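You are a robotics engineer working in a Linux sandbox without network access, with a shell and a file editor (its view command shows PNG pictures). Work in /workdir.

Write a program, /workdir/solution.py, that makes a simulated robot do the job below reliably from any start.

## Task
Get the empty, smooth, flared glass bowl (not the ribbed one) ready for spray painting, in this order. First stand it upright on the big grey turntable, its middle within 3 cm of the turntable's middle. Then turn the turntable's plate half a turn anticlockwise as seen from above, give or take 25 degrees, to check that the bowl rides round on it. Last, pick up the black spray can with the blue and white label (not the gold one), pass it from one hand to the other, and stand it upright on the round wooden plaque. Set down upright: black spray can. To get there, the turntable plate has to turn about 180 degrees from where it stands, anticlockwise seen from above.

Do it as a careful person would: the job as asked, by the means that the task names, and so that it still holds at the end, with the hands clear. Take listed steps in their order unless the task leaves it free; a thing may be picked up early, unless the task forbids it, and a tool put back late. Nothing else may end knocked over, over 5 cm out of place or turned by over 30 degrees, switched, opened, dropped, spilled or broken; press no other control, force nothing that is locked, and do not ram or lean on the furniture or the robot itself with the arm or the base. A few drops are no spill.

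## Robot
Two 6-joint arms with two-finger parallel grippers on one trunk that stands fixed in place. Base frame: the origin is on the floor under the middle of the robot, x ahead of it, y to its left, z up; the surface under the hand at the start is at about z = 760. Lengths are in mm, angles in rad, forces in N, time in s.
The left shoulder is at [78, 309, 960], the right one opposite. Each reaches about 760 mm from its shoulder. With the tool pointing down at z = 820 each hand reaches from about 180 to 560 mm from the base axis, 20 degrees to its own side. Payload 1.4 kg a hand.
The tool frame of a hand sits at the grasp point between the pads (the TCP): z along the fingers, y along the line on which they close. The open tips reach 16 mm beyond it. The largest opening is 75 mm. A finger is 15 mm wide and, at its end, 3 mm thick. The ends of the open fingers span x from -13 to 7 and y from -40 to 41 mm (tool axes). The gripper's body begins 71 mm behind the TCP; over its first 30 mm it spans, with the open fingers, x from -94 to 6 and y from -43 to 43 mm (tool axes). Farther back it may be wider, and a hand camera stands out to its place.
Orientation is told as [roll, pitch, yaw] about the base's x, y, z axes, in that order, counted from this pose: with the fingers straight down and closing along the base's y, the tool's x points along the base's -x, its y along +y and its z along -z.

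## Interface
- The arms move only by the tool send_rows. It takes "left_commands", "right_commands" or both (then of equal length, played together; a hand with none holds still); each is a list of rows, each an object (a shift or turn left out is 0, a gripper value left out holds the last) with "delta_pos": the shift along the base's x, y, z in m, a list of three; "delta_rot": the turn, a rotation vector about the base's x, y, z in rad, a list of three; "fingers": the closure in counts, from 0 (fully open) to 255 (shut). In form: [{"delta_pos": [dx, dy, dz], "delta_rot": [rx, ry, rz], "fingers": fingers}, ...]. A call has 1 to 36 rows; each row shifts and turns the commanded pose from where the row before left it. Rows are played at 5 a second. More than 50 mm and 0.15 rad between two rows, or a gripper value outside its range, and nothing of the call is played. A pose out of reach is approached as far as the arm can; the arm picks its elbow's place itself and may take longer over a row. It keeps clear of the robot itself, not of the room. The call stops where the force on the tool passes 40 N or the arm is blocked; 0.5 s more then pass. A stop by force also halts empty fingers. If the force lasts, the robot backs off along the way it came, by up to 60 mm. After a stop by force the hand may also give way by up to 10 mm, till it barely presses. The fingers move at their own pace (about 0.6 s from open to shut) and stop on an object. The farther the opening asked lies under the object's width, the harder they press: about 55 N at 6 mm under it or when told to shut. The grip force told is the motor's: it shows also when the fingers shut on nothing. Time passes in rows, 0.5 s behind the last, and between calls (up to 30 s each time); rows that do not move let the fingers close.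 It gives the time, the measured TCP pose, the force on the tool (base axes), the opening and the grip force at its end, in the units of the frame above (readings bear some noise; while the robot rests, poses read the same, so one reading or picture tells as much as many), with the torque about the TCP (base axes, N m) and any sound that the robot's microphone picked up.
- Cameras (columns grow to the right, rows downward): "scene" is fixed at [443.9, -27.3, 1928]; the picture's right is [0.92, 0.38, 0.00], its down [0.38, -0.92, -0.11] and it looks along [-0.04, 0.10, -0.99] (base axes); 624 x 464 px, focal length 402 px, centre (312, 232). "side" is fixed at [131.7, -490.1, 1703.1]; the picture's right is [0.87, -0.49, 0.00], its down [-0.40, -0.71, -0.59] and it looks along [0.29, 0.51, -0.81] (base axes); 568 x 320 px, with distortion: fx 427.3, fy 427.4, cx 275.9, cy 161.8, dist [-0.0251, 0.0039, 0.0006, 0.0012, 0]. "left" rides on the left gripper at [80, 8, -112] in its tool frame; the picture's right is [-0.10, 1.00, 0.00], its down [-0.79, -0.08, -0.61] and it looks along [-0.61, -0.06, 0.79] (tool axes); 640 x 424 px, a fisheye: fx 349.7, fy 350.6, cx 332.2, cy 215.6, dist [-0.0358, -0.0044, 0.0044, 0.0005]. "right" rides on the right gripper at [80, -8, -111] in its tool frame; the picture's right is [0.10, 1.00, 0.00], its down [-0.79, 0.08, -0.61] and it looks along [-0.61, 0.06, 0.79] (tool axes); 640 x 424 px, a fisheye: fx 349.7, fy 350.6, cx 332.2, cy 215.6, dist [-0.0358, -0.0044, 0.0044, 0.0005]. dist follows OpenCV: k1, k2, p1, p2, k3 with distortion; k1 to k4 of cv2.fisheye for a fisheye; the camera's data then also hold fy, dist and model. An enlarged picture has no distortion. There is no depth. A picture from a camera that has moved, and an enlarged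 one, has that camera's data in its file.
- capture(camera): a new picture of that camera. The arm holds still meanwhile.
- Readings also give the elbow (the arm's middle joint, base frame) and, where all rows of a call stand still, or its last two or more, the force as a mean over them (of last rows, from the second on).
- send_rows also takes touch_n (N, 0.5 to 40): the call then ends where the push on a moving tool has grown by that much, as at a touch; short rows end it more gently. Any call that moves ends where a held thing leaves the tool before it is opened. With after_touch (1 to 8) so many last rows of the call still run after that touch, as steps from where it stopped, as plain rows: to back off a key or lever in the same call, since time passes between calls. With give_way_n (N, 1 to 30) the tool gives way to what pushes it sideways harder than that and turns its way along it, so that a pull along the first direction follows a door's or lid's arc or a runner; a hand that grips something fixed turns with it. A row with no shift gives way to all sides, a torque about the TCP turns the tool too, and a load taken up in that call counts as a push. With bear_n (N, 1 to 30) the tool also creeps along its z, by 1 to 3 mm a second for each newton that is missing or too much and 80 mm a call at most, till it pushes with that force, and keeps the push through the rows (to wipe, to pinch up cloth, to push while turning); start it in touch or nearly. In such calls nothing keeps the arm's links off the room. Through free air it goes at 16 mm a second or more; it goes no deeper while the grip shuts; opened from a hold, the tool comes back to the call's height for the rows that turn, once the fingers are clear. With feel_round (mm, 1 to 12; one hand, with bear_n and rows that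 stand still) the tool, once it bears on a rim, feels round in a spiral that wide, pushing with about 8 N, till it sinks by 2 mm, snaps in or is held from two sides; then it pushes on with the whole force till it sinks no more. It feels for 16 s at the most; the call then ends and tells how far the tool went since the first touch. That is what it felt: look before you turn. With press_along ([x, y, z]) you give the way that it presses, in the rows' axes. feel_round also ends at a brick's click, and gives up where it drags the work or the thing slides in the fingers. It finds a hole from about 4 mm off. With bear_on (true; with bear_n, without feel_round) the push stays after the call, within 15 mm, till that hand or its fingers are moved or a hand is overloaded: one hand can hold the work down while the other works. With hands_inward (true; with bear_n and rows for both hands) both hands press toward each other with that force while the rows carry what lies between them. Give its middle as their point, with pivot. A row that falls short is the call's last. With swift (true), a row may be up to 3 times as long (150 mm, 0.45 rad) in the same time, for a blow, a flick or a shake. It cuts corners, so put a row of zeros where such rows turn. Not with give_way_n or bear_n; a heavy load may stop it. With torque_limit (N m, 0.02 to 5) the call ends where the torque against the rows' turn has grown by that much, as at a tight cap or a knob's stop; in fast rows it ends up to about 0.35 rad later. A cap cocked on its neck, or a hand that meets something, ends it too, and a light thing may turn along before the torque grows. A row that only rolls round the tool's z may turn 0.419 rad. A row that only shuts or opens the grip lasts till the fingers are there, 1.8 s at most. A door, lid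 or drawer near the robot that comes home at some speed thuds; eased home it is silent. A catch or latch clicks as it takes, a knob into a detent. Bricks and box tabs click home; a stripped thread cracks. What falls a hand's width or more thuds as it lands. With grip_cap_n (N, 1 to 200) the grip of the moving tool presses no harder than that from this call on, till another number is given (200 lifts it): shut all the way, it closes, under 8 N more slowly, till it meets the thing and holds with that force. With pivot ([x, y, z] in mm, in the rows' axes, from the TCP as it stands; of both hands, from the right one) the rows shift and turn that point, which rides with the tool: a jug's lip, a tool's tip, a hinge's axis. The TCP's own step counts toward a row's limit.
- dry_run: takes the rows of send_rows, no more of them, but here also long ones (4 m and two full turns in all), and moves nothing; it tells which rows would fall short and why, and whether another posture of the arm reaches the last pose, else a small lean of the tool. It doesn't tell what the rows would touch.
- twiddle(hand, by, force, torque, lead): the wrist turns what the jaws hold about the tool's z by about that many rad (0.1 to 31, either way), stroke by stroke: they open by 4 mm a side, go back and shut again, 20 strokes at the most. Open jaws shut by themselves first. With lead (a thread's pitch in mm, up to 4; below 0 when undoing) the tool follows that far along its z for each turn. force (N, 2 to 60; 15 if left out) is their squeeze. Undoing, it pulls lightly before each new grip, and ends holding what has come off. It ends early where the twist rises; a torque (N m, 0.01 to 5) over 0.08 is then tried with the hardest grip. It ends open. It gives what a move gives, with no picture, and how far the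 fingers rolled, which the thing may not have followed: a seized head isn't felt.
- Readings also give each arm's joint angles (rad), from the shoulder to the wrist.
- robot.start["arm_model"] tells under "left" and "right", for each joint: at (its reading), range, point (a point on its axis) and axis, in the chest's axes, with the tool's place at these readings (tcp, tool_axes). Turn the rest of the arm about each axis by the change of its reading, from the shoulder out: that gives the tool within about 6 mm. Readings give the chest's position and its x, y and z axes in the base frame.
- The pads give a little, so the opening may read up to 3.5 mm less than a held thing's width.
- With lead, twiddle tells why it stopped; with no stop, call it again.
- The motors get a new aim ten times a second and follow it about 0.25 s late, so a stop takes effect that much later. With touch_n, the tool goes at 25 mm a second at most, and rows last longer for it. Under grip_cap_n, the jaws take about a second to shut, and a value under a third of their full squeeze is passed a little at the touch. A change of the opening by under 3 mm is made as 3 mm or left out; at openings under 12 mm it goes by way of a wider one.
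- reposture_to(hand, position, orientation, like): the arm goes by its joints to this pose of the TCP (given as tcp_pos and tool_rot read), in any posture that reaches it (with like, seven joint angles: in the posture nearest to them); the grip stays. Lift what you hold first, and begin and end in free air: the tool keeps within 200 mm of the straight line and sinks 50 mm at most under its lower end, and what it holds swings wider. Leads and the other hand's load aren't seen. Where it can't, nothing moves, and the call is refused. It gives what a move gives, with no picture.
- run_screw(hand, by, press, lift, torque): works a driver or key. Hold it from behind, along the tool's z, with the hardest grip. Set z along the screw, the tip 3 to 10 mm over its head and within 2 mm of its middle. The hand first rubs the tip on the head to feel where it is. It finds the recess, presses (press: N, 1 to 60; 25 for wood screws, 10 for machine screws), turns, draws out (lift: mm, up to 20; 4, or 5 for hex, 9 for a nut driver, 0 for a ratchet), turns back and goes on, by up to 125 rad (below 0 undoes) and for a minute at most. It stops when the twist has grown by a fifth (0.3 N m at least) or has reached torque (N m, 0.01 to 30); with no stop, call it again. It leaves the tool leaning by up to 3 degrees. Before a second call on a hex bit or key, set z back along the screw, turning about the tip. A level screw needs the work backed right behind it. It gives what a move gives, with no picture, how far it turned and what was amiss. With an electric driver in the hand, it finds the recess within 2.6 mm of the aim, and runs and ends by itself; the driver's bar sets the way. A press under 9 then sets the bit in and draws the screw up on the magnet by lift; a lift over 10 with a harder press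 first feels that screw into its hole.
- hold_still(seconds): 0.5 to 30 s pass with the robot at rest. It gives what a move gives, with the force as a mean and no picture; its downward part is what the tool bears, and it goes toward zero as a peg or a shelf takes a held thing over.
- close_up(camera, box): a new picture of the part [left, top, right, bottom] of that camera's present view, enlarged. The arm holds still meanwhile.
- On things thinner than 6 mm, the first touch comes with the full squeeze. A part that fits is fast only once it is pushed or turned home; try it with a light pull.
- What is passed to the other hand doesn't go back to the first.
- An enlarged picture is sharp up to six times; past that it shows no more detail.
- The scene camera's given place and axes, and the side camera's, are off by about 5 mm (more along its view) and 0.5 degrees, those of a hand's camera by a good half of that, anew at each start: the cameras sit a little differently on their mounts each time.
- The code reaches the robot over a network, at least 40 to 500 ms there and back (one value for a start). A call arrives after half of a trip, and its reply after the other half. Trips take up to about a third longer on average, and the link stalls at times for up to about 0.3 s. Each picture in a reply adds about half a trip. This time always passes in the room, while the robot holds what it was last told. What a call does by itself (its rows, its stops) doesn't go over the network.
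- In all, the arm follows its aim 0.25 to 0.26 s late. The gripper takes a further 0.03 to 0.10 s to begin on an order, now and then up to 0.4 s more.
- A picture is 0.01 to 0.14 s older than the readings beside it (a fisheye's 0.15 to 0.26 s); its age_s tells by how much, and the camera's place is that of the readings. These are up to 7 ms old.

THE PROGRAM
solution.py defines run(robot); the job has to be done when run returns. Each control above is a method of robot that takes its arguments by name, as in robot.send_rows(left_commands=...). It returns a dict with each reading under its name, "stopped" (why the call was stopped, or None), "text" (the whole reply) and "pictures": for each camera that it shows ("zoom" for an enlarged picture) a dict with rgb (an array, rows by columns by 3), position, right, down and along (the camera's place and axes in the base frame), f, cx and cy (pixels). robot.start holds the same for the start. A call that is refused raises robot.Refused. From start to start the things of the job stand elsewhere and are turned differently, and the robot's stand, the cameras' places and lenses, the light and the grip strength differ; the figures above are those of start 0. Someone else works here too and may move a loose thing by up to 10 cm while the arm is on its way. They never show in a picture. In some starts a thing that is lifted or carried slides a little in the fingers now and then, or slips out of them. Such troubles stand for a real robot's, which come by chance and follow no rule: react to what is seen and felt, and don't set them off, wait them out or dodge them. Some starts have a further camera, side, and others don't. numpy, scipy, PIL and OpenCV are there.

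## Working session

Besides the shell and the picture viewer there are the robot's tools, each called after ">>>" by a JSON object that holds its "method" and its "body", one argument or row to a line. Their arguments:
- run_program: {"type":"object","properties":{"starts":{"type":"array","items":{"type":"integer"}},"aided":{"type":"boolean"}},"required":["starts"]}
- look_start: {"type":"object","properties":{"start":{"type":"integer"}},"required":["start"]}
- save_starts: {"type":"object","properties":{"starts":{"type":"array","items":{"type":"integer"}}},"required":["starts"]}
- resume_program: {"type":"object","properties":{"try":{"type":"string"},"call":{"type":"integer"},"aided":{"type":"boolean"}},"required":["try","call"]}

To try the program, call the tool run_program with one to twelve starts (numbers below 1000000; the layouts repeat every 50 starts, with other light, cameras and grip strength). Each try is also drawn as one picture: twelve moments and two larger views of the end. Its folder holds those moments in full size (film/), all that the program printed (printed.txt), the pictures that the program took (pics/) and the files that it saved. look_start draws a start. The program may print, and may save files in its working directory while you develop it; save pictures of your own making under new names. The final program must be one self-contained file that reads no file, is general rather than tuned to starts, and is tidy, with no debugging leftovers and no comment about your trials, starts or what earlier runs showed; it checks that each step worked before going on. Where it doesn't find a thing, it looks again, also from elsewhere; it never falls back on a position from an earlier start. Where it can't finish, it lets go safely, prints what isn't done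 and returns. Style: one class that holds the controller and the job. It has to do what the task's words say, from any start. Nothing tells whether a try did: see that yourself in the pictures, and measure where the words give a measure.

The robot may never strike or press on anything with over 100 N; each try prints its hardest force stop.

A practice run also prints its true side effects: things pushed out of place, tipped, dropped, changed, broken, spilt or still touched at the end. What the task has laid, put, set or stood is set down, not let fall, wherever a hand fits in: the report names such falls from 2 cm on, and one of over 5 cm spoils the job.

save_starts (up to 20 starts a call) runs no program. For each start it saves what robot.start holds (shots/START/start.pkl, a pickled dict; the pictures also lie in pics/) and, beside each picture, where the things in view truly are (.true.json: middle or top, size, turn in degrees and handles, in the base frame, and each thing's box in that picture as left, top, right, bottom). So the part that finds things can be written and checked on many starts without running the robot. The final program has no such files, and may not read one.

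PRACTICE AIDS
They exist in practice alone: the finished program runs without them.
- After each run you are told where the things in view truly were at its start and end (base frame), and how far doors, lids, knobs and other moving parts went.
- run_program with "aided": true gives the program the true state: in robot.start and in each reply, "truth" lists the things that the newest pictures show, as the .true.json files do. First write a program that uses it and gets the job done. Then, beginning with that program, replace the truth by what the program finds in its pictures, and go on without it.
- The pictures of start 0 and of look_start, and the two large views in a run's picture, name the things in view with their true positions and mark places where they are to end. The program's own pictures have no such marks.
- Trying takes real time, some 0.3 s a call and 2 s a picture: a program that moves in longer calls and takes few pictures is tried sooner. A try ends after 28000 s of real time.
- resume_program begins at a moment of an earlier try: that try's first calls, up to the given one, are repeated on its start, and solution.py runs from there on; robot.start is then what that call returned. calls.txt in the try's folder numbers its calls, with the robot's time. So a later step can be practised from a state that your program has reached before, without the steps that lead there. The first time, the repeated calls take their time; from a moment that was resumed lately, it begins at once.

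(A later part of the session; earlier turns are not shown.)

```bash
cd /workdir; cat dev/src/10_kin.py dev/src/20_move.py
```

```text
    # ------------------------------------------------------------------ the arms

    @staticmethod
    def chain(hand, joints):
        """The tool pose, and a point on each joint's axis with that axis."""
        yaw, shoulder, elbow, pitch, swing, roll = np.moveaxis(np.asarray(joints, float), -1, 0)
        out, across = vec(np.cos(yaw), np.sin(yaw), 0), vec(-np.sin(yaw), np.cos(yaw), 0)

        def link(angle):
            return np.sin(angle)[..., None] * out + np.cos(angle)[..., None] * UP

        base = np.array([60.0, 300 * SIDE[hand], 960.0]) + 0 * out
        at_shoulder = base + 20 * out
        at_elbow = at_shoulder + UPPER_ARM * link(shoulder)
        at_wrist = at_elbow + FOREARM * link(shoulder + elbow - FOREARM_BEND)
        ahead, hinge = link(shoulder + elbow + pitch), link(shoulder + elbow + pitch + pi / 2)
        at_hand = at_wrist + WRIST * ahead
        z = np.cos(swing)[..., None] * ahead + np.sin(swing)[..., None] * across
        x = np.cos(roll)[..., None] * hinge + np.sin(roll)[..., None] * np.cross(z, hinge)
        T = np.zeros(yaw.shape + (4, 4))
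        T[..., :3, :] = np.stack([x, np.cross(z, x), z, at_hand + HAND * z + TCP_OFFSET * x], -1)
        T[..., 3, 3] = 1
        points = np.stack([base, at_shoulder, at_elbow, at_wrist, at_hand, at_hand], -2)
        return T, points, np.stack([UP + 0 * out, across, across, across, -hinge, z], -2)

    @staticmethod
    def joints(hand, T):
        """The joint angles for tool poses; the elbow's is under its range where they are too far."""
        x, z = T[..., :3, 0], T[..., :3, 2]
        centre = T[..., :3, 3] - HAND * z - TCP_OFFSET * x - [60.0, 300 * SIDE[hand], 960.0]
        yaw = np.arctan2(centre[..., 1], centre[..., 0])
        c, s = np.cos(yaw), np.sin(yaw)
        swing = np.arcsin(np.clip(c * z[..., 1] - s * z[..., 0], -1, 1))
        total = (np.arctan2(c * z[..., 0] + s * z[..., 1], z[..., 2]) + 0.5) % (2 * pi) - 0.5
        u = norm(centre[..., :2], axis=-1) - 20 - WRIST * np.sin(total)
        v = centre[..., 2] - WRIST * np.cos(total)
        cosine = (u * u + v * v - UPPER_ARM ** 2 - FOREARM ** 2) / (2 * UPPER_ARM * FOREARM)
        bend = np.arccos(np.clip(cosine, -1, 1))
        shoulder = np.arctan2(u, v) - np.arctan2(FOREARM * np.sin(bend), UPPER_ARM + FOREARM * np.cos(bend))
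        elbow = bend + FOREARM_BEND
        hinge = vec(np.cos(total) * c, np.cos(total) * s, -np.sin(total))
        roll = np.arctan2((x * np.cross(z, hinge)).sum(-1), (x * hinge).sum(-1))
        return vec(yaw, shoulder, elbow, total - shoulder - elbow, swing, roll)

    def reading(self, hand):
        turn = Rotation.from_euler("xyz", self.now[hand + "_tool_rot"]).as_rotvec()
        return pose(self.now[hand + "_tcp_pos"], turn) @ FINGERS_DOWN

    def gap(self, hand):
        return self.now[hand + "_grip_width"]

    def grips(self, hand):
        return self.now[hand + "_gripper_force"] > 5 and self.gap(hand) > 1

    def error_basis(self, hand, joints):
        """How joint offsets and a shift of the scene's frame, one sigma each, move the tool."""
        T, points, axes = self.chain(hand, joints)
        by_joint = np.concatenate([np.cross(axes, T[..., None, :3, 3] - points), axes], -1)
        by_joint = np.swapaxes(by_joint, -1, -2) * radians([1.0, 2.5, 3.0, 4.0, 2.0, 2.5])
        by_frame = np.broadcast_to(np.eye(6)[:, :3] * [9, 9, 4], by_joint.shape[:-1] + (3,))
        return np.concatenate([by_joint, by_frame], -1)

    def error(self, hand, read, with_spread=False):
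        """The twist from tool poses as read to the true ones: a Gaussian process over the sightings."""
        joints = self.joints(hand, read).reshape(-1, 6)

        def covariance(a, b):
            shared = np.einsum("aik,bjk->aibj", self.error_basis(hand, a), self.error_basis(hand, b))
            apart = cdist(a * [2, 2, 2, 1, 1, 0.5], b * [2, 2, 2, 1, 1, 0.5], "sqeuclidean")
            local = np.einsum("ab,ij->aibj", np.exp(-apart / 1.5), np.diag([4.0] * 3 + [0.012] * 3) ** 2)
            return (shared + local).reshape(6 * len(a), 6 * len(b))

        twist = np.zeros(joints.size)
        spread = covariance(joints, joints) if with_spread else None
        if self.sightings[hand]:
            seen, twists, noises = map(np.array, zip(*self.sightings[hand]))
            among = covariance(seen, seen)
            for i, noise in enumerate(noises):
                stale = np.diag([2.5] * 3 + [0.006] * 3) ** 2 * (i < len(noises) - 1)
                among[6 * i:6 * i + 6, 6 * i:6 * i + 6] += noise + stale
            cross = covariance(joints, seen)
            twist = cross @ np.linalg.solve(among, twists.ravel())
            if with_spread:
                spread -= cross @ np.linalg.solve(among, cross.T)
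        twist = twist.reshape(read.shape[:-2] + (6,))
        return (twist, spread) if with_spread else twist

    def where(self, hand):
        """The best guess of the tool's true pose."""
        read = self.reading(hand)
        return nudge(read, self.error(hand, read))

    def as_read(self, hand, T):
        """What the readings show when the tool truly is at T."""
        read = T
        for _ in range(2):
            read = nudge(T, -self.error(hand, read))
        return read

    # ------------------------------------------------------------------ room to move

    @staticmethod
    def gripper_balls(gap):
        """The gripper as balls (x, y, z, radius) in the tool frame."""
        finger = np.array([(0, 1.5, 12, 5), (-3, 3, 3, 7), (-1, 5, -9, 7), (-14, 5, -8, 7), (-3, 9, -24, 10),
                           (-18, 9, -22, 10), (-32, 9, -24, 9), (-6, 15, -43, 14), (-28, 15, -42, 14),
                           (-52, 14, -46, 13), (-6, 17, -58, 14), (-32, 17, -58, 14), (-58, 15, -60, 14),
                           (-84, 13, -60, 14)]) + [0, gap / 2, 0, 0]
        palm = [(x, y, -76, 15) for x in (-8, -32, -56, -84) for y in (-33, -11, 11, 33)]
        body = [(-84, 0, -98, 18)] + [(-44, 0, z, 32) for z in (-105, -135, -165, -190)]
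        camera = [(5, 0, -123, 10), (30, 0, -123, 10), (55, 0, -123, 12), (88, 0, -122, 22)]
        return np.vstack([finger, finger * [1, -1, 1, 1], palm, body, camera])

    @staticmethod
    def thing_balls(name):
        """A thing that is carried, as balls in its own frame."""
        def hoop(radius, height, size, count):
            turns = np.arange(count) * 2 * pi / count
            return vec(radius * np.cos(turns), radius * np.sin(turns), height, size)

        if name == "can":
            return np.vstack([vec(0, 0, [33, 60, 90, 120, 150, 171, 200], CAN_R), hoop(24, 9, 9, 8)])
        return np.vstack([hoop(28, 12, 12, 8), hoop(45, 55, 22, 10), hoop(73, 80, 20, 12)])

    def balls(self, hand, T, gap=OPEN_GAP, load=None):
        """Middles and radii of the balls that cover an arm at the tool poses T, with its load."""
        _, points, axes = self.chain(hand, self.joints(hand, T))
        shoulder, elbow, wrist, centre = (points[..., i, :] for i in (1, 2, 3, 4))
        above = np.cross(wrist - elbow, axes[..., 2, :]) / FOREARM
        arm = [(centre + 62 * axes[..., 4, :], 44), ((centre + wrist) / 2 + 30 * axes[..., 4, :], 42), (wrist, 46)]
        arm += [(elbow + t * (wrist - elbow) + k * above, r) for t, k, r in
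                ((0, 0, 48), (0.1, 35, 46), (0.3, 40, 38), (0.48, 32, 36), (0.66, 22, 36), (0.84, 10, 38))]
        arm += [(shoulder + t * (elbow - shoulder), 38) for t in (0.15, 0.35, 0.55, 0.75)]
        local = self.gripper_balls(gap)
        if load:
            thing = self.thing_balls(load[0])
            local = np.vstack([local, np.c_[carry(load[1], thing[:, :3]), thing[:, 3]]])
        middles = np.concatenate([carry(T, local[:, :3]), np.stack([p for p, _ in arm], -2)], -2)
        return middles, np.r_[local[:, 3], [r for _, r in arm]]

    def posts(self, ignore=()):
        """What stands on the table, as upright cylinders (x, y, radius, bottom, top)."""
        shapes = {"plate": [(PLATE_R + 1, -26, 0)], "plaque": [(PLAQUE_R, 0, 12)],
                  "bowl": [(52, 0, 32), (68, 32, 62), (80, 62, 80), (91, 80, 94)],
                  "ribbed": [(85, 0, 40), (RIBBED_R + 4, 40, 90)], "can": [(CAN_R, 0, CAN_H)]}
        posts = []
        carried = [load[0] for load in self.held.values() if load]
        for name, T in self.things.items():
            if name in ignore or name in carried:
                continue
            if name == "can" and lean(T) > 0.5:
                posts += [(x, y, CAN_R + 3, TABLE, z + CAN_R) for x, y, z in carry(T, self.thing_balls(name)[:7, :3])]
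            else:
                posts += [(T[0, 3], T[1, 3], r, T[2, 3] + low, T[2, 3] + high) for r, low, high in shapes[name]]
        return posts

    def clearance(self, middles, radii, ignore=()):
        """How far balls are from the table, the robot's stand and the things on the table."""
        x, y, z = np.moveaxis(middles, -1, 0)
        apart = np.minimum(norm(np.maximum(np.abs(middles - self.slab) - SLAB_HALF, 0), axis=-1), np.hypot(x, y) - 50)
        if "table" not in ignore:
            apart = np.minimum(apart, z - TABLE)
        for px, py, r, low, high in self.posts(ignore):
            out, over = np.hypot(x - px, y - py) - r, np.maximum(z - high, low - z)
            apart = np.minimum(apart, np.hypot(np.maximum(out, 0), np.maximum(over, 0)))
        return (apart - radii).min(-1)

    def leeway(self, hand, T):
        """How far tool poses are from the ends of the arm's joints and of its reach, roughly in mm."""
        joints = self.joints(hand, T)
        stretch = (UPPER_ARM + FOREARM) * (0.996 - np.cos((joints[..., 2] - FOREARM_BEND) / 2))
        return np.minimum(200 * np.minimum(joints - JOINT_LOW, JOINT_HIGH - joints).min(-1), stretch)

    def room(self, hand, T, gap=OPEN_GAP, load=None, ignore=()):
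        """The room (mm) that tool poses leave to obstacles, the other arm and the joints' ends."""
        flat = T.reshape(-1, 4, 4)
        room = np.full(len(flat), -50.0)
        within = np.flatnonzero((self.leeway(hand, flat) > -30) & (norm(self.chain(hand, self.joints(hand, flat))[0]
                                                                        - flat, axis=(1, 2)) < 25))
        for near in np.array_split(within, len(within) // 1000 + 1)[:len(within)]:
            middles, radii = self.balls(hand, flat[near], gap, load)
            found = np.minimum(self.leeway(hand, self.as_read(hand, flat[near])), self.clearance(middles, radii, ignore))
            camera = len(self.gripper_balls(gap)) - 1
            own = norm(middles[:, -7:] - middles[:, camera, None], axis=-1) - radii[-7:] - radii[camera]
            found = np.minimum(found, own.min(-1))
            if "arm" not in ignore:
                other = OTHER[hand]
                theirs, sizes = self.balls(other, self.where(other), self.gap(other),
                                           None if "load" in ignore else self.held[other])
                apart = (cdist(middles.reshape(-1, 3), theirs) - sizes).min(-1).reshape(len(middles), -1)
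                found = np.minimum(found, (apart - radii).min(-1))
            room[near] = found
        return room.reshape(T.shape[:-2])

    def route(self, hand, start, goal, poses_of, scale, bounds, want, **room):
        """Tool poses along a clear way between two parameter vectors, or None (a lazy roadmap)."""
        ends = np.array([start, goal])
        at_ends = self.room(hand, poses_of(ends), **room)

        def leg(a, b):
            return np.linspace(a, b, int(norm((b - a) * scale) / 14) + 2)

        def clear(points):
            need = np.minimum((at_ends - 3 + 0.2 * cdist(points * scale, ends * scale)).min(-1), want)
            return self.room(hand, poses_of(points), **room) >= need

        if clear(leg(*ends)).all():
            return poses_of(leg(*ends))
        for want in (want, 0.6 * want):
            width = self.rng.choice([15, 30, 70, 140, 250], (900, 1)) / scale
            share = np.clip(self.rng.uniform(-0.4, 1.4, (900, 1)), 0, 1)
            nodes = np.clip(start + share * (goal - start) + width * self.rng.normal(size=width.shape), *bounds)
            nodes = np.vstack([ends, nodes[clear(nodes)][:240]])
            length = cdist(nodes * scale, nodes * scale)
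            cost, checked = length + length ** 2 / 1500 + 40, set()
            for _ in range(400):
                before = dijkstra(cost, indices=1, return_predecessors=True)[1]
                if before[0] < 0:
                    break
                way = [0]
                while way[-1] != 1:
                    way.append(before[way[-1]])
                for a, b in zip(way, way[1:]):
                    if (a, b) not in checked and not clear(leg(nodes[a], nodes[b])).all():
                        cost[a, b] = cost[b, a] = np.inf
                        break
                    checked.add((a, b))
                else:
                    return poses_of(np.vstack([leg(nodes[a], nodes[b]) for a, b in zip(way, way[1:])]))
        return None

    def free_route(self, hand, start, goal, want=28, **room):
        """A way between two tool poses, laid out in the joints' space."""
        return self.route(hand, self.joints(hand, start), self.joints(hand, goal), lambda q: self.chain(hand, q)[0],
                          np.array([450.0, 450, 350, 220, 200, 110]), (JOINT_LOW, JOINT_HIGH), want, **room)

    def level_route(self, hand, load, start, goal, want=20, **room):
        """A way between two tool poses along which the load is only shifted and turned about the vertical."""
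        first, last = start @ load[1], goal @ load[1]
        turn = wrap(heading_of(last) - heading_of(first))
        low = min(first[2, 3], last[2, 3])

        def poses_of(q):
            return pose(q[..., :3]) @ spin(q[..., 3]) @ pose(-first[:3, 3]) @ start

        for angle in (turn, turn - np.copysign(2 * pi, turn))[:1 + (abs(turn) > 1.8)]:
            way = self.route(hand, np.r_[first[:3, 3], 0], np.r_[last[:3, 3], angle], poses_of,
                             np.array([1.0, 1, 2.5, 170]), ([150, -800, low, -7], [900, 800, low + 220, 7]), want,
                             load=load, **room)
            if way is not None:
                return way
        return None


    # ------------------------------------------------------------------ moving

    def send(self, hand, targets, fingers=None):
        """Plays commanded poses as rows; a call that ends early or a load that is lost is a setback."""
        rows, poses = [], [self.command[hand]]
        for target in targets:
            step = between(poses[-1], target)
            count = int(max(norm(step[:3]) / 45, norm(step[3:]) / 0.14)) + 1
            rows += [{"delta_pos": (step[:3] / count / 1000).tolist(), "delta_rot": (step[3:] / count).tolist()}] * count
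            poses += list(nudge(poses[-1], np.linspace(0, 1, count + 1)[1:, None] * step))
        if fingers is not None:
            rows[0] = {**rows[0], "fingers": fingers}
        for first in range(0, len(rows), 36):
            try:
                self.now = self.robot.send_rows(**{hand + "_commands": rows[first:first + 36]})
            except self.robot.Refused as refusal:
                raise Setback(f"a move was refused: {refusal}") from None
            trouble = self.now["stopped"] or next((key for key in self.now if "out of reach" in key), None)
            if trouble:
                self.command[hand], self.burden[hand] = self.reading(hand), 0.0
                raise Setback(f"the {hand} arm did not get there: {trouble}")
            self.command[hand] = poses[min(first + 36, len(rows))]
            for holder, load in self.held.items():
                if load and not self.grips(holder):
                    raise Setback(f"the {load[0]} has slipped out of the {holder} hand")

    def sag(self, hand, joints, burden):
        """The lead that the soft joints need to bear so many N of load, or below 0 to press the tips down."""
        T, points, axes = self.chain(hand, joints)
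        load = self.held[hand]
        at = carry(T @ load[1], [CENTRE_HEIGHT[load[0]] * UP]) if load else carry(T, [16 * UP])
        return COMPLIANCE * np.cross(axes, at - points)[..., 2] * np.asarray(burden)[..., None]

    def drive(self, hand, targets, burden=None):
        """Makes the readings pass through these poses, leading the joints by their sag and friction."""
        while len(targets) > 34:
            self.drive(hand, targets[:30])
            targets = targets[30:]
        here = self.joints(hand, self.reading(hand))
        lead = self.joints(hand, self.command[hand]) - here - self.sag(hand, here, self.burden[hand])
        friction = np.clip(lead, -FRICTION, FRICTION)
        burdens = np.linspace(self.burden[hand], self.burden[hand] if burden is None else burden, len(targets) + 1)
        joints = self.joints(hand, targets)
        steps = np.diff(joints, axis=0, prepend=here[None])
        unexplained = (lead - friction) * np.exp(-np.cumsum(norm(steps, axis=1)) / 0.8)[:, None]
        sags = self.sag(hand, joints, burdens[1:])
        commands = joints + sags + unexplained
        for command, step in zip(commands, steps):
            friction = np.clip(friction + 6 * step, -FRICTION, FRICTION)
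            command += friction
        if norm(between(targets[-1], self.chain(hand, commands[-1])[0])[3:]) > LARGE_LEAD:
            resting_on_friction = commands[-1] - friction - 0.6 * FRICTION * np.sign(sags[-1])
            commands = np.vstack([commands, commands[-1], resting_on_friction])
        self.burden[hand] = burdens[-1]
        self.send(hand, self.chain(hand, np.clip(commands, JOINT_LOW - 0.04 * (JOINT_LOW > 0), JOINT_HIGH))[0])

    @staticmethod
    def paced(way, speed):
        """The poses of a way, spaced evenly at so many mm a row, with a soft start and end."""
        steps = between(way[:-1], way[1:])
        size = np.maximum(norm(steps[:, :3], axis=-1), 280 * norm(steps[:, 3:], axis=-1)) + 1e-6
        along = np.r_[0, np.cumsum(size)]
        count = int(along[-1] / speed) + 1
        shares = np.r_[0.35, 0.7, np.ones(count), 0.7, 0.45, 0.2] if count > 2 else np.ones(count)
        marks = np.cumsum(shares) / shares.sum() * along[-1]
        i = np.clip(np.searchsorted(along, marks) - 1, 0, len(size) - 1)
        return nudge(way[i], steps[i] * ((marks - along[i]) / size[i])[:, None])

    def follow(self, hand, way, speed):
        """Moves the tool along true poses that begin about where it is."""
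        if way is None:
            raise Setback(f"there is no clear way for the {hand} arm")
        self.drive(hand, self.paced(self.as_read(hand, way), speed))

    def travel(self, hand, goal, **room):
        """Moves an empty hand round whatever is in its way."""
        if norm(between(self.reading(hand), self.command[hand]) / ([22] * 3 + [0.07] * 3)) > 1:
            self.command[hand] = self.reading(hand)
        self.follow(hand, self.free_route(hand, self.where(hand), goal, gap=self.gap(hand), **room), 32)
        if norm(between(self.where(hand), goal)[:3]) > 25:
            raise Setback(f"the {hand} arm is held back")

    def glide(self, hand, goal, speed):
        """Moves the tool straight to a true pose."""
        here = self.where(hand)
        self.follow(hand, nudge(here, np.linspace(0, 1, 8)[:, None] * between(here, goal)), speed)

    def settle(self, hand, goal, within, speed=8, tries=3):
        """Glides to a true pose, again where the tool comes to rest too far off."""
        for _ in range(tries):
            miss = between(self.where(hand), goal)
            if norm(miss[:3]) < within and norm(miss[3:]) < within / 100:
                return
            self.glide(hand, goal, speed)

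    def bear(self, hand, burden):
        """Eases to another burden without moving."""
        self.drive(hand, np.repeat(self.reading(hand)[None], 5, 0), burden)

    def pause(self, hand, rows, fingers=None):
        self.send(hand, np.repeat(self.command[hand][None], rows, 0), fingers)

    def set_gap(self, hand, gap):
        if gap == 0 or abs(gap - self.gap(hand)) > 3:
            self.pause(hand, 5, round(255 * (1 - gap / OPEN_GAP)))

    def rise(self, hand):
        """Lifts a hand from where it starts by leaning the whole arm back."""
        joints = self.joints(hand, self.where(hand)) - np.linspace(0, 0.35, 10)[:, None] * np.eye(6)[1]
        self.follow(hand, self.chain(hand, joints)[0], 25)

    def park(self, hand):
        """Folds an arm out to its side, clear of the table and of the scene camera's view."""
        goal = self.chain(hand, [1.25 * SIDE[hand], -0.35, 1.65, 1.25, 0, 0])[0]
        if not self.things and self.where(hand)[2, 3] < TABLE + CAN_H + 60:
            self.rise(hand)
        if norm(self.where(hand)[:3, 3] - goal[:3, 3]) > 40:
            self.travel(hand, goal)
```

```bash
cd /workdir; cat dev/src/50_plan.py
```

```text
    # ------------------------------------------------------------------ choosing grasps

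    @staticmethod
    def worry(room):
        """The cost of having only so much room."""
        return np.where(room > 2, 10 * np.exp(-np.maximum(room, 0) / 10), np.inf)

    def access(self, hand, name, T, lift=True, ignore=()):
        """The cost of coming to grasp poses T with open fingers, or leaving them, and of lifting from there."""
        ignore = (name, *ignore)
        room = self.room(hand, T, OPENING[name], ignore=ignore)
        good = room > 0
        for step in (backed(T[good], STANDOFF[name]), raised(T[good], CARRY_HEIGHT[name] + 5))[:1 + lift]:
            room[good] = np.minimum(room[good], self.room(hand, step, OPENING[name], ignore=ignore))
        return self.worry(room)

    def strain(self, hand, A, B):
        """The cost of the wrist's change from tool poses A to B, and of passing the joints' ends on the way."""
        midway = nudge(A, np.multiply.outer([0.3, 0.5, 0.7], between(A, B)))
        beyond = np.clip(-self.leeway(hand, midway).min(0) / 8, 0, 12)
        return ((self.joints(hand, A) - self.joints(hand, B))[..., 3:] ** 2).sum(-1) / 8 + beyond

    @staticmethod
    def bowl_grasps():
        """Pinches of the bowl's wall under its rim (the camera to either side, by turns about its axis)."""
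        return spin(TURNS) @ tool((-79, 0, 81), 0, BOWL_LEAN, np.array([[-pi / 2], [pi / 2]])) @ pose((8, 0, 0))

    def can_grasps(self):
        """Grasps of the can (kinds by turns about its axis), their costs, and which kinds are by the head.

        The head is taken by its flat sides and the body from any side that stays clear of the trigger."""
        head = [(pitch, flip) for pitch in radians(np.arange(-80, 81, 10)) for flip in (0, pi)
                if pitch * np.cos(flip) > -1.05]
        body = [(height, radians(dip), flip) for height in (105, 125, 145)
                for dip, flip in ((0, 0), (10, 0), (0, pi), (20, pi))]
        kinds = [tool((0, 0, 219), 0, pitch, flip) @ pose((3, 0, 0)) for pitch, flip in head]
        kinds += [tool((7, 0, height), 0, pi / 2 - dip, flip) for height, dip, flip in body]
        costs = [pitch ** 2 / 2 for pitch, _ in head] + [abs(height - 130) / 30 + 1.5 * (flip == 0) for height, _, flip in body]
        grasps, by_head = spin(TURNS) @ np.array(kinds)[:, None], np.arange(len(kinds)) < len(head)
        top = np.vstack([TRIGGER, vec([-22, -6, 10], 0, 218, 20)])
        balls = self.gripper_balls(2 * CAN_R)
        room = (norm(carry(grasps, balls[:, :3])[..., None, :] - top[:, :3], axis=-1) - top[:, 3] - balls[:, 3:]).min((2, 3))
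        fitting = np.where(by_head[:, None], np.where(TURNS == 0, 0, np.inf), self.worry(room - 4))
        return grasps, np.array(costs)[:, None] + fitting, by_head

    def free_spots(self, name, spacing):
        """Poses on the bare table between the hands where a thing could stand clear of the others."""
        radius = BOWL_R if name == "bowl" else CAN_R + 25
        places = vec(*np.meshgrid(np.arange(230, 720, spacing), np.arange(-400, 401, spacing)), TABLE).reshape(-1, 3)
        room = self.clearance(places[:, None] + vec(0, 0, [5, 90, 180]), radius, ("table", name))
        colour = self.overview["rgb"].astype(np.float32)
        grey, warm = colour.mean(-1), (colour[..., 0] - colour[..., 2]) / (colour.mean(-1) + 20)
        usual = [np.median(self.sample(image, self.project(self.overview, places))) for image in (grey, warm)]
        odd = ((grey < 0.45 * usual[0]) | (np.abs(warm - usual[1]) > 0.2)).astype(np.float32)
        patch = np.vstack([self.ring(r, 0, 16)[:, :3] for r in (15, 35, 55)])
        share = self.sample(odd, self.project(self.overview, places[:, None] + patch), 1.0).mean(-1)
        own = norm(places[:, :2] - self.things[name][:2, 3], axis=1) < 30
        return pose(places[(room > 15) & ((share < 0.07) | own)])

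    def carry_way(self, hand, load, start, spot):
        """A level way for a load from the tool pose start to above a spot."""
        goal = raised(spot, CARRY_HEIGHT[load[0]]) @ inv(load[1])
        return self.level_route(hand, load, start, goal, gap=30, ignore=(load[0], "table"))

    def landing(self, hand, load, start, place):
        """The spot, turned as suits best, on which a load can be stood at a place from the tool pose start, or None."""
        spots = place @ spin(TURNS)
        costs = (self.access(hand, load[0], spots @ inv(load[1]), ignore=("plate", "plaque"))
                 + self.strain(hand, start, spots @ inv(load[1]))
                 + 0.4 * np.abs(wrap(heading_of(spots) - heading_of(start @ load[1]))))
        for i in np.argsort(costs)[:3]:
            if costs[i] < np.inf and self.carry_way(hand, load, start, spots[i]) is not None:
                return spots[i]
        return None

    def plan_move(self, name, spots, spot_costs=0.0, hands=tuple(SIDE)):
        """The best way to stand a thing on one of the spots with one hand: (cost, hand, grasp, pose at the end)."""
        grasps, costs = (self.bowl_grasps(), 0.0) if name == "bowl" else self.can_grasps()[:2]
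        here, options = self.things[name], []
        for hand in hands:
            take = self.access(hand, name, here @ grasps) + costs
            leave = self.access(hand, name, spots[:, None, None] @ grasps, ignore=("plate", "plaque"))
            twist = np.abs(wrap(TURNS - heading_of(here) - TURNS[:, None]))
            total = take[:, :, None] + leave[:, :, None] + 0.4 * twist + np.reshape(spot_costs, (-1, 1, 1, 1))
            s, k, i, j = np.nonzero(total < np.inf)
            total[s, k, i, j] += self.strain(hand, here @ grasps[k, i], spots[s] @ grasps[k, j])
            for index in np.argsort(total, axis=None)[:12]:
                s, k, i, j = np.unravel_index(index, total.shape)
                options.append((total[s, k, i, j], hand, grasps[k, i], spots[s] @ spin(TURNS[j] - TURNS[i])))
        for cost, hand, grasp, end in sorted(options, key=lambda option: option[0]):
            start = raised(here, CARRY_HEIGHT[name]) @ grasp
            if cost < np.inf and self.carry_way(hand, (name, inv(grasp)), start, end) is not None:
                return cost, hand, grasp, end
        return np.inf, None, None, None

    def can_spot(self):
        """The pose nearest to the plaque's middle where the can has room to stand."""
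        shifts = vec(*np.meshgrid(*[np.arange(-36, 37, 2.0)] * 2), 0).reshape(-1, 3)
        places = self.things["plaque"][:3, 3] + shifts + (PLAQUE_TOP - TABLE) * UP
        room = self.clearance(places[:, None] + vec(0, 0, [33, 60, 90, 150]), CAN_R, ("table", "plaque", "can"))
        return pose(places[np.argmin(norm(shifts, axis=1) + 4 * np.maximum(6 - room, 0))])

    def plan_pass(self):
        """The best way to pass the can: (giver, its grasp, the can's pose at the meeting, the taker's grasp)."""
        every, costs, by_head = self.can_grasps()
        kind, turn = np.nonzero(costs < np.inf)
        grasps, here, goal = every[kind, turn], self.things["can"], self.can_spot()
        spots = raised(self.free_spots("can", 60), CARRY_HEIGHT["can"])
        meetings = (spots[:, None] @ spin(TURNS)).reshape(-1, 4, 4)
        detour = (cdist(meetings[:, :2, 3], [here[:2, 3], goal[:2, 3]]).sum(1) / 400
                  + 0.3 * np.abs(wrap(heading_of(meetings) - heading_of(here))))
        meet = {hand: self.access(hand, "can", spots[:, None, None] @ every, False, ("arm",))
                [:, kind, (np.arange(len(TURNS))[:, None] + turn) % len(TURNS)].reshape(len(meetings), -1)
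                + costs[kind, turn] for hand in SIDE}
        options = []
        for giver, taker in OTHER.items():
            give = meet[giver] + self.access(giver, "can", here @ grasps) + 1.5 * ~by_head[kind] + detour[:, None]
            get, ends = meet[taker].copy(), self.access(taker, "can", goal @ every, ignore=("plaque",))
            m, a = np.nonzero(give < np.inf)
            give[m, a] += self.strain(giver, here @ grasps[a], meetings[m] @ grasps[a])
            for k in range(len(every)):
                m, b = np.nonzero((get < np.inf) & (kind == k))
                good = np.argsort(ends[k])[:8]
                onward = self.strain(taker, (meetings[m] @ grasps[b])[:, None], goal @ every[k, good]) + ends[k, good]
                get[m, b] += onward.min(1)
            odds = give + get.min(1, keepdims=True) - self.rng.gumbel(size=give.shape)
            m, a = np.unravel_index(np.argsort(odds, axis=None)[:800].repeat(3), give.shape)
            odds = np.where(by_head[kind[a], None] & by_head[kind], np.inf, get[m])
            b = (odds - self.rng.gumbel(size=odds.shape)).argmin(1)
            room = self.between_hands(giver, meetings[m] @ grasps[a], meetings[m] @ grasps[b])
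            total = give[m, a] + get[m, b] + self.worry(room - 4) + 50 * (giver == self.receiver)
            options += [(total[i], giver, grasps[a[i]], meetings[m[i]], grasps[b[i]]) for i in np.argsort(total)[:8]]
        for cost, giver, grasp, meeting, taking in sorted(options, key=lambda option: option[0]):
            start, spot = raised(here, CARRY_HEIGHT["can"]) @ grasp, raised(meeting, -CARRY_HEIGHT["can"])
            if (cost < np.inf and self.carry_way(giver, ("can", inv(grasp)), start, spot) is not None
                    and self.landing(OTHER[giver], ("can", inv(taking)), meeting @ taking, goal) is not None):
                self.plan_cost = cost
                return giver, grasp, meeting, taking
        raise Setback("there is no way to pass the can")

    def between_hands(self, giver, giving, taking):
        """The room between the arms at pairs of grasps, while one comes to the can and the other then leaves it."""
        depths = np.array([0, STANDOFF["can"]])
        first, sizes = self.balls(giver, backed(giving[:, None], depths))
        second, radii = self.balls(OTHER[giver], backed(taking[:, None], depths))
        reach = np.tile(sizes, 2)[:, None] + np.tile(radii, 2)
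        return np.array([(cdist(np.vstack(a), np.vstack(b)) - reach).min() for a, b in zip(first, second)])

    def plan_stroke(self, angle):
        """The best stroke of shut fingertips on the plate's rim toward a turn by this angle: (hand, tool poses)."""
        step = radians(5)
        turns = np.sign(angle) * step * np.arange(72)
        count = min(int(abs(angle) / step) + 1, 19)
        ways = np.array([tool((-104, 0, 0), slant, tilt, roll) @ pose((0, 0, -16))
                         for slant in (-0.6, -0.3, 0, 0.3, 0.6) for tilt in radians([20, 30, 40, 50])
                         for roll in (-pi / 2, pi / 2, pi)])
        T = self.things["plate"] @ spin(turns)[None] @ ways[:, None]
        best = (np.inf,)
        for hand in SIDE:
            room = np.minimum(self.room(hand, T, 0, ignore=("plate",)), self.room(hand, raised(T, 35), 0))
            cost = self.worry(room - 5) + 0.3 * np.abs(np.arccos(-T[..., 2, 2]) - 0.6)
            worst = cost
            for length in range(1, count + 1):
                worst = np.maximum(worst, np.roll(cost, -length, axis=1))
                total = worst + 4 * count / length
                if total.min() < best[0]:
                    way, first = np.unravel_index(total.argmin(), total.shape)
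                    best = (total.min(), hand, ways[way], turns[first], min(length * step, abs(angle)))
        if best[0] == np.inf:
            raise Setback("neither hand can reach the plate's rim")
        self.plan_cost = best[0]
        _, hand, way, first, length = best
        turns = first + np.sign(angle) * np.linspace(0, length, int(length / 0.05) + 3)
        return hand, self.things["plate"] @ spin(turns) @ way
```

```bash
cd /workdir; cat dev/src/60_job.py dev/src/45_survey.py
```

```text
    # ------------------------------------------------------------------ handling things

    def take(self, hand, name, grasp):
        """Brings a hand to a grasp, guided by its camera, and shuts it."""
        goal = self.things[name] @ grasp
        self.set_gap(hand, OPENING[name])
        self.travel(hand, backed(goal, STANDOFF[name]))
        self.engaged[hand] = name
        for share in (1, 0.6, 0):
            stop = backed(goal, share * STANDOFF[name])
            self.settle(hand, stop, 8, tries=1)
            if self.sight(hand, name) < 0.4 and share:
                raise Setback(f"the {name} is not where it was seen")
            self.settle(hand, stop, 4 if share == 1 else 2.5)
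        self.set_gap(hand, 0)
        width = 4 if name == "bowl" else 2 * (CAN_R if grasp[2, 3] < CAN_SHOULDER else HEAD_Y)
        if not max(width - 6, 0.8) < self.gap(hand) < width + 6:
            raise Setback(f"the fingers did not close well on the {name}")
        self.held[hand] = (name, inv(self.where(hand)) @ self.things[name])

    def load_pose(self, hand):
        return self.where(hand) @ self.held[hand][1]

    def level(self, hand, place, within=4):
        """Measures how the load sits, and brings it upright to a place, turned a little if the arm needs that."""
        self.sight_load(hand)
        load, turns = self.held[hand], np.linspace(-0.3, 0.3, 7)
        goals = upright(place, self.load_pose(hand)) @ spin(turns) @ inv(load[1])
        room = self.room(hand, goals, self.gap(hand), load, ("table", *WORK))
        self.settle(hand, goals[np.argmax(np.minimum(room, 8) - 20 * np.abs(turns))], within)

    def lift(self, hand):
        name = self.held[hand][0]
        above = raised(self.where(hand), CARRY_HEIGHT[name])
        self.bear(hand, WEIGHT[name])
        self.settle(hand, above, 6, speed=6)
        self.level(hand, self.things[name][:3, 3] + CARRY_HEIGHT[name] * UP)

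    def bring(self, hand, spot):
        """Carries the load, low and upright, to above a spot."""
        self.follow(hand, self.carry_way(hand, self.held[hand], self.where(hand), spot), 15)

    def set_down(self, hand, place):
        """Stands the load, which is above a place, on it and lets go."""
        self.level(hand, place + 12 * UP, 3)
        self.glide(hand, raised(self.where(hand), place[2] - self.load_pose(hand)[2, 3]), 3)
        self.let_go(hand)

    def let_go(self, hand):
        """Hands the load's weight over to what is under it, and draws the hand back."""
        self.bear(hand, -0.5)
        self.disown(hand)
        self.back_off(hand)

    def disown(self, hand):
        """Notes that a hand's load now stands under where it was held."""
        name, T = self.held[hand][0], self.load_pose(hand)
        self.things[name] = upright((*T[:2, 3], self.ground(T[:3, 3], name)), T)
        self.held[hand] = None

    def back_off(self, hand):
        """Opens a hand that is at a thing and draws it back."""
        name, self.held[hand] = self.engaged[hand], None
        if name:
            if name != "plate":
                self.set_gap(hand, OPENING[name])
            self.bear(hand, 0)
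            here, self.engaged[hand] = self.where(hand), None
            self.glide(hand, raised(here, 35) if name == "plate" else backed(here, STANDOFF[name]), 9)

    def has_moved(self, name):
        """Looks whether a thing has been moved, and notes where to. One that is hidden counts as unmoved."""
        T = self.locate(self.scene_picture(without_can=True), name)
        if T is None or not 6 < norm(T[:2, 3] - self.things[name][:2, 3]) < 130:
            return False
        self.things[name] = T
        return True

    def deliver(self, hand, under):
        """Stands the load on the plate or the plaque, following this if it is moved meanwhile."""
        self.has_moved(under)
        for _ in range(4):
            place = self.things[under] if under == "plate" else self.can_spot()
            spot = self.landing(hand, self.held[hand], self.where(hand), place)
            if spot is None:
                break
            self.bring(hand, spot)
            if self.sight(hand, under) > 0.45 or not self.has_moved(under):
                return self.set_down(hand, spot[:3, 3])
        raise Setback(f"the {hand} hand cannot bring the {self.held[hand][0]} to the {under}")

    def put_aside(self, hand):
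        """Stands a hand's load on a free spot of the table nearby, or else right where it is."""
        name = self.held[hand][0]
        self.bear(hand, WEIGHT[name])
        self.level(hand, self.load_pose(hand)[:3, 3])
        here, spots = self.load_pose(hand)[:3, 3], self.free_spots(name, 20)
        for place in spots[np.argsort(norm(spots[:, :3, 3] - here, axis=1))[:60:12]]:
            spot = self.landing(hand, self.held[hand], self.where(hand), place)
            if spot is not None:
                self.bring(hand, spot)
                return self.set_down(hand, spot[:3, 3])
        self.set_down(hand, vec(*here[:2], self.ground(here, name)))

    def clear_hands(self):
        """Empties both hands without letting anything fall, and parks the arms."""
        for hand in SIDE:
            if self.held[hand] and not self.grips(hand):
                self.disown(hand)
                self.burden[hand] = 0.0
        if all(self.held.values()):
            self.bear(self.giver, WEIGHT["can"])
            self.back_off(OTHER[self.giver])
        for hand in sorted(SIDE, key=lambda hand: bool(self.held[hand])):
            if self.held[hand]:
                self.park(OTHER[hand])
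                self.put_aside(hand)
            self.back_off(hand)
        for hand in SIDE:
            self.park(hand)

    # ------------------------------------------------------------------ the job

    def find(self, name):
        """Finds a thing with the scene camera, or else with a hand's. The can may cover the plaque."""
        T = self.locate(self.overview, name)
        around = [self.things[name][:3, 3]] if name in self.things else []
        if T is None and name == "plaque" and "can" in self.things and norm(self.things["can"][:3, 3] - around) < 50:
            T = self.things[name]
        for place, hand in itertools.product(around + [(450, 150, TABLE), (450, -250, TABLE)], SIDE):
            if T is None:
                self.look_at(hand, np.array(place) + [(0, 0, 0), (80, 0, 0), (-80, 0, 0), (0, 80, 0), (0, -80, 0)])
                T = self.locate(self.hand_picture(hand), name)
                self.park(hand)
        if T is None:
            raise Setback(f"the {name} is nowhere to be seen")
        self.things[name] = T

    def find_tick(self):
        """Finds the direction of the plate's tick with the scene camera, or else with a hand's."""
        plate = self.things["plate"]
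        pic = self.close_up(plate[:3, 3], 130)
        tick = self.tick_angle(pic) if pic else None
        for hand, side in itertools.product(("right", "left"), (1, -1)):
            if tick is None:
                self.look_at(hand, plate[:3, 3] + side * self.ring(100, 0, 12)[:7, :3])
                self.sight(hand, "plate")
                tick = self.tick_angle(self.hand_picture(hand))
                self.park(hand)
        if tick is None:
            raise Setback("the plate's tick does not show")
        return tick

    def survey(self):
        """Finds the job's things and how far the plate has turned."""
        self.overview = self.scene_picture()
        if not self.things:
            self.locate_slab(self.overview)
            for score, T in self.ring_places(self.overview, "ribbed")[:1]:
                if score > 0.68:
                    self.things["ribbed"] = T
        for name in WORK:
            self.find(name)
        tick = self.find_tick()
        if self.first_tick is None:
            self.first_tick = tick
        self.turned = wrap(tick - self.first_tick - 2) + 2

    def place_bowl(self):
        """Stands the bowl on the plate, or first where a hand that reaches the plate can take it."""
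        plate = self.things["plate"]
        cost, hand, grasp, spot = self.plan_move("bowl", plate[None])
        direct = cost < 3
        if not direct:
            spots, grasps = self.free_spots("bowl", 30), self.bowl_grasps()
            onward = np.min([self.access(h, "bowl", spots[:, None, None] @ grasps).min((1, 2))
                             + self.access(h, "bowl", plate @ grasps, ignore=("plate",)).min() for h in SIDE], 0)
            away = norm(spots[:, :2, 3] - self.things["bowl"][:2, 3], axis=1)
            staged = self.plan_move("bowl", spots, onward + norm(spots[:, :2, 3] - plate[:2, 3], axis=1) / 150
                                    + 10 * (away < 50))
            direct = cost <= staged[0]
            if not direct:
                cost, hand, grasp, spot = staged
        if hand is None:
            raise Setback("neither hand can move the bowl")
        self.take(hand, "bowl", grasp)
        self.lift(hand)
        if direct:
            self.deliver(hand, "plate")
        else:
            self.bring(hand, spot)
            self.sight(hand)
            self.set_down(hand, spot[:3, 3])

    def turn_plate(self):
        """Gives the plate one stroke with shut fingertips near its rim."""
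        hand, way = self.plan_stroke(pi - self.turned)
        self.set_gap(hand, 0)
        self.travel(hand, raised(way[0], 35))
        self.engaged[hand] = "plate"
        if self.sight(hand, "plate") < 0.4:
            raise Setback("the plate is not where it was seen")
        self.settle(hand, raised(way[0], 10), 3)
        self.glide(hand, way[0], 4)
        self.bear(hand, -PRESS)
        self.follow(hand, way, 8)
        self.back_off(hand)

    def move_can(self):
        """Takes the can, passes it to the other hand unless that is done, and stands it on the plaque."""
        if self.receiver:
            _, hand, grasp, _ = self.plan_move("can", self.can_spot()[None], hands=[self.receiver])
            if hand:
                self.take(hand, "can", grasp)
                self.lift(hand)
                return self.deliver(hand, "plaque")
        self.giver, grasp, meeting, taking = self.plan_pass()
        giver, taker = self.giver, OTHER[self.giver]
        self.take(giver, "can", grasp)
        self.lift(giver)
        self.bring(giver, raised(meeting, -CARRY_HEIGHT["can"]))
        self.level(giver, meeting[:3, 3])
        self.things["can"] = self.load_pose(giver)
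        self.take(taker, "can", taking)
        self.bear(giver, WEIGHT["can"] / 2)
        self.bear(taker, WEIGHT["can"])
        self.bear(giver, 0)
        self.receiver = taker
        self.back_off(giver)
        self.park(giver)
        self.level(taker, meeting[:3, 3])
        self.deliver(taker, "plaque")

    def steps_left(self):
        """What is still to do, in order, as (description, step)."""
        def off(name, T):
            return norm(self.things[name][:2, 3] - T[:2, 3])

        seen = self.first_tick is not None
        steps = [("the bowl is not on the turntable's middle", self.place_bowl,
                  seen and off("bowl", self.things["plate"]) < 21),
                 ("the plate has not made its half turn", self.turn_plate, abs(self.turned - pi) < radians(11)),
                 ("the can is not passed over and stood on the plaque", self.move_can,
                  self.receiver and off("can", self.can_spot()) < 19 and lean(self.things["can"]) < 0.2)]
        return [(text, step) for text, step, done in steps if not done]

    def run(self):
        """Looks, does the first step that is still due, and looks again, till all is done."""
        for hand in SIDE:
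            self.fit_mount(hand, self.robot.start["pictures"][hand])
        for rounds_left in range(ROUNDS, 0, -1):
            try:
                self.clear_hands()
                self.survey()
                steps = self.steps_left()
                if not steps or rounds_left <= 3:
                    break
                for hand in SIDE:
                    if not self.sightings[hand]:
                        self.calibrate(hand)
                        self.park(hand)
                steps[0][1]()
            except Setback as setback:
                print(f"Setback: {setback}.")
        undone = "; ".join(text for text, _ in self.steps_left())
        print(f"Not done: {undone}." if undone else "Done.")


def run(robot):
    Job(robot).run()

    def ground(self, place, name):
        """The height at which a thing stands at a place."""
        for under, radius, top in (("plate", PLATE_R, PLATE_TOP), ("plaque", PLAQUE_R - 6, PLAQUE_TOP)):
            if name in ("bowl", "can") and under in self.things and norm(place[:2] - self.things[under][:2, 3]) < radius:
                return top
        return PLATE_TOP if name == "plate" else TABLE

    def lettering(self, pic, T):
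        """How much more the trigger's end of the can's head glitters with white print than the other end."""
        grey = pic["rgb"].mean(-1).astype(np.float32)
        ends = [self.sample(grey, self.project(pic, carry(T, vec(x + np.arange(-7, 8)[:, None], np.arange(-11, 12),
                                                                 CAN_H).reshape(-1, 3)))) for x in (-18, 6)]
        first, second = (np.percentile(end, 90) - np.percentile(end, 30) for end in ends)
        return (first - second) / (first + second + 10)

    def fit(self, pic, name, T):
        """Fits a thing that stands near the pose T to a scene picture. Returns its support and pose."""
        def step(T, shift, turn, seeds):
            spread = np.diag([shift, shift, 0.01, 1e-4, 1e-4, turn]) ** 2
            twist, _, found = self.align(pic, self.outline(name, T, pic["eye"]), T[:3, 3], spread, seeds)
            return self.support(found), nudge(T, twist)

        if name != "can":
            return step(step(T, 8, 1e-4, 400)[1], 1.5, 1e-4, 30)
        fits = [step(T @ spin(turn), 6, 0.2, 500) for turn in np.arange(12) * pi / 6]
        support, T = max(fits, key=lambda fit: fit[0] + 0.15 * self.lettering(pic, fit[1]))
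        support, T = step(T, 1.5, 0.05, 50)
        return support * np.clip(self.can_looks(pic, T) / 0.6, 0, 1), T

    def inspect(self, name, T):
        """Looks closely for a thing near the pose T. Returns its support and pose."""
        height, radius = {"plate": (0, 140), "plaque": (6, 80), "bowl": (75, 115), "can": (135, 85)}[name]
        pic = self.close_up(T[:3, 3] + height * UP, radius, name != "can")
        if pic is None:
            return 0.0, T
        support, T = self.fit(pic, name, T)
        rise = self.ground(T[:3, 3], name) - T[2, 3]
        return self.fit(pic, name, raised(T, rise)) if abs(rise) > 1 else (support, T)

    def locate(self, pic, name):
        """Finds a thing from a whole scene picture on. Returns its pose, or None."""
        if name in self.things and "tool" not in pic:
            x, y, _ = place = self.things[name][:3, 3]
            support, T = self.inspect(name, upright((x, y, self.ground(place, name)), self.things[name]))
            if support > 0.5:
                return T
        best, found = 0.4, None
        for score, T in self.can_places(pic) if name == "can" else self.ring_places(pic, name):
            if best < min(score, 1) - 0.15 or found is None:
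                support, T = self.fit(pic, name, T) if "tool" in pic else self.inspect(name, T)
                if support * min(score, 1) > best:
                    best, found = support * min(score, 1), T
        return found

    def locate_slab(self, pic):
        """Finds the front edge of the robot's stand as the scene camera sees it."""
        x, y, z = SLAB_MIDDLE + SLAB_HALF
        z -= 2 * SLAB_HALF[2] * (pic["eye"][0] > x)
        edge = self.polyline([(x, -y, z), (x, y, z)], 8)
        grey = pic["rgb"].mean(-1).astype(np.float32)
        shifts = np.arange(-30, 31.0)
        profile = self.sample(grey, self.project(pic, edge[:, None, :3] + shifts[:, None] * [1, 0, 0]), np.nan)
        steps = np.nan_to_num(profile[:, 4:] - profile[:, :-4]).mean(0)
        if steps.max() > 10:
            self.slab = SLAB_MIDDLE + [shifts[2:-2][steps.argmax()], 0, 0]

    def tick_angle(self, pic):
        """The direction of the plate's red tick from its middle, or None where it doesn't show."""
        colour = pic["rgb"].astype(np.float32)
        red = (colour[..., 0] - colour[..., 1:].max(-1)) / (colour[..., 0] + 30)
        turns, radii = np.arange(-pi, pi, 0.005), np.arange(99, 112, 2.0)[:, None]
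        ring = self.things["plate"][:3, 3] + vec(radii * np.cos(turns), radii * np.sin(turns), 0)
        redness = self.sample(red, self.project(pic, ring)).mean(0)
        redness -= (np.roll(redness, 12) + np.roll(redness, -12)) / 2
        return turns[redness.argmax()] if redness.max() > 0.06 else None
```

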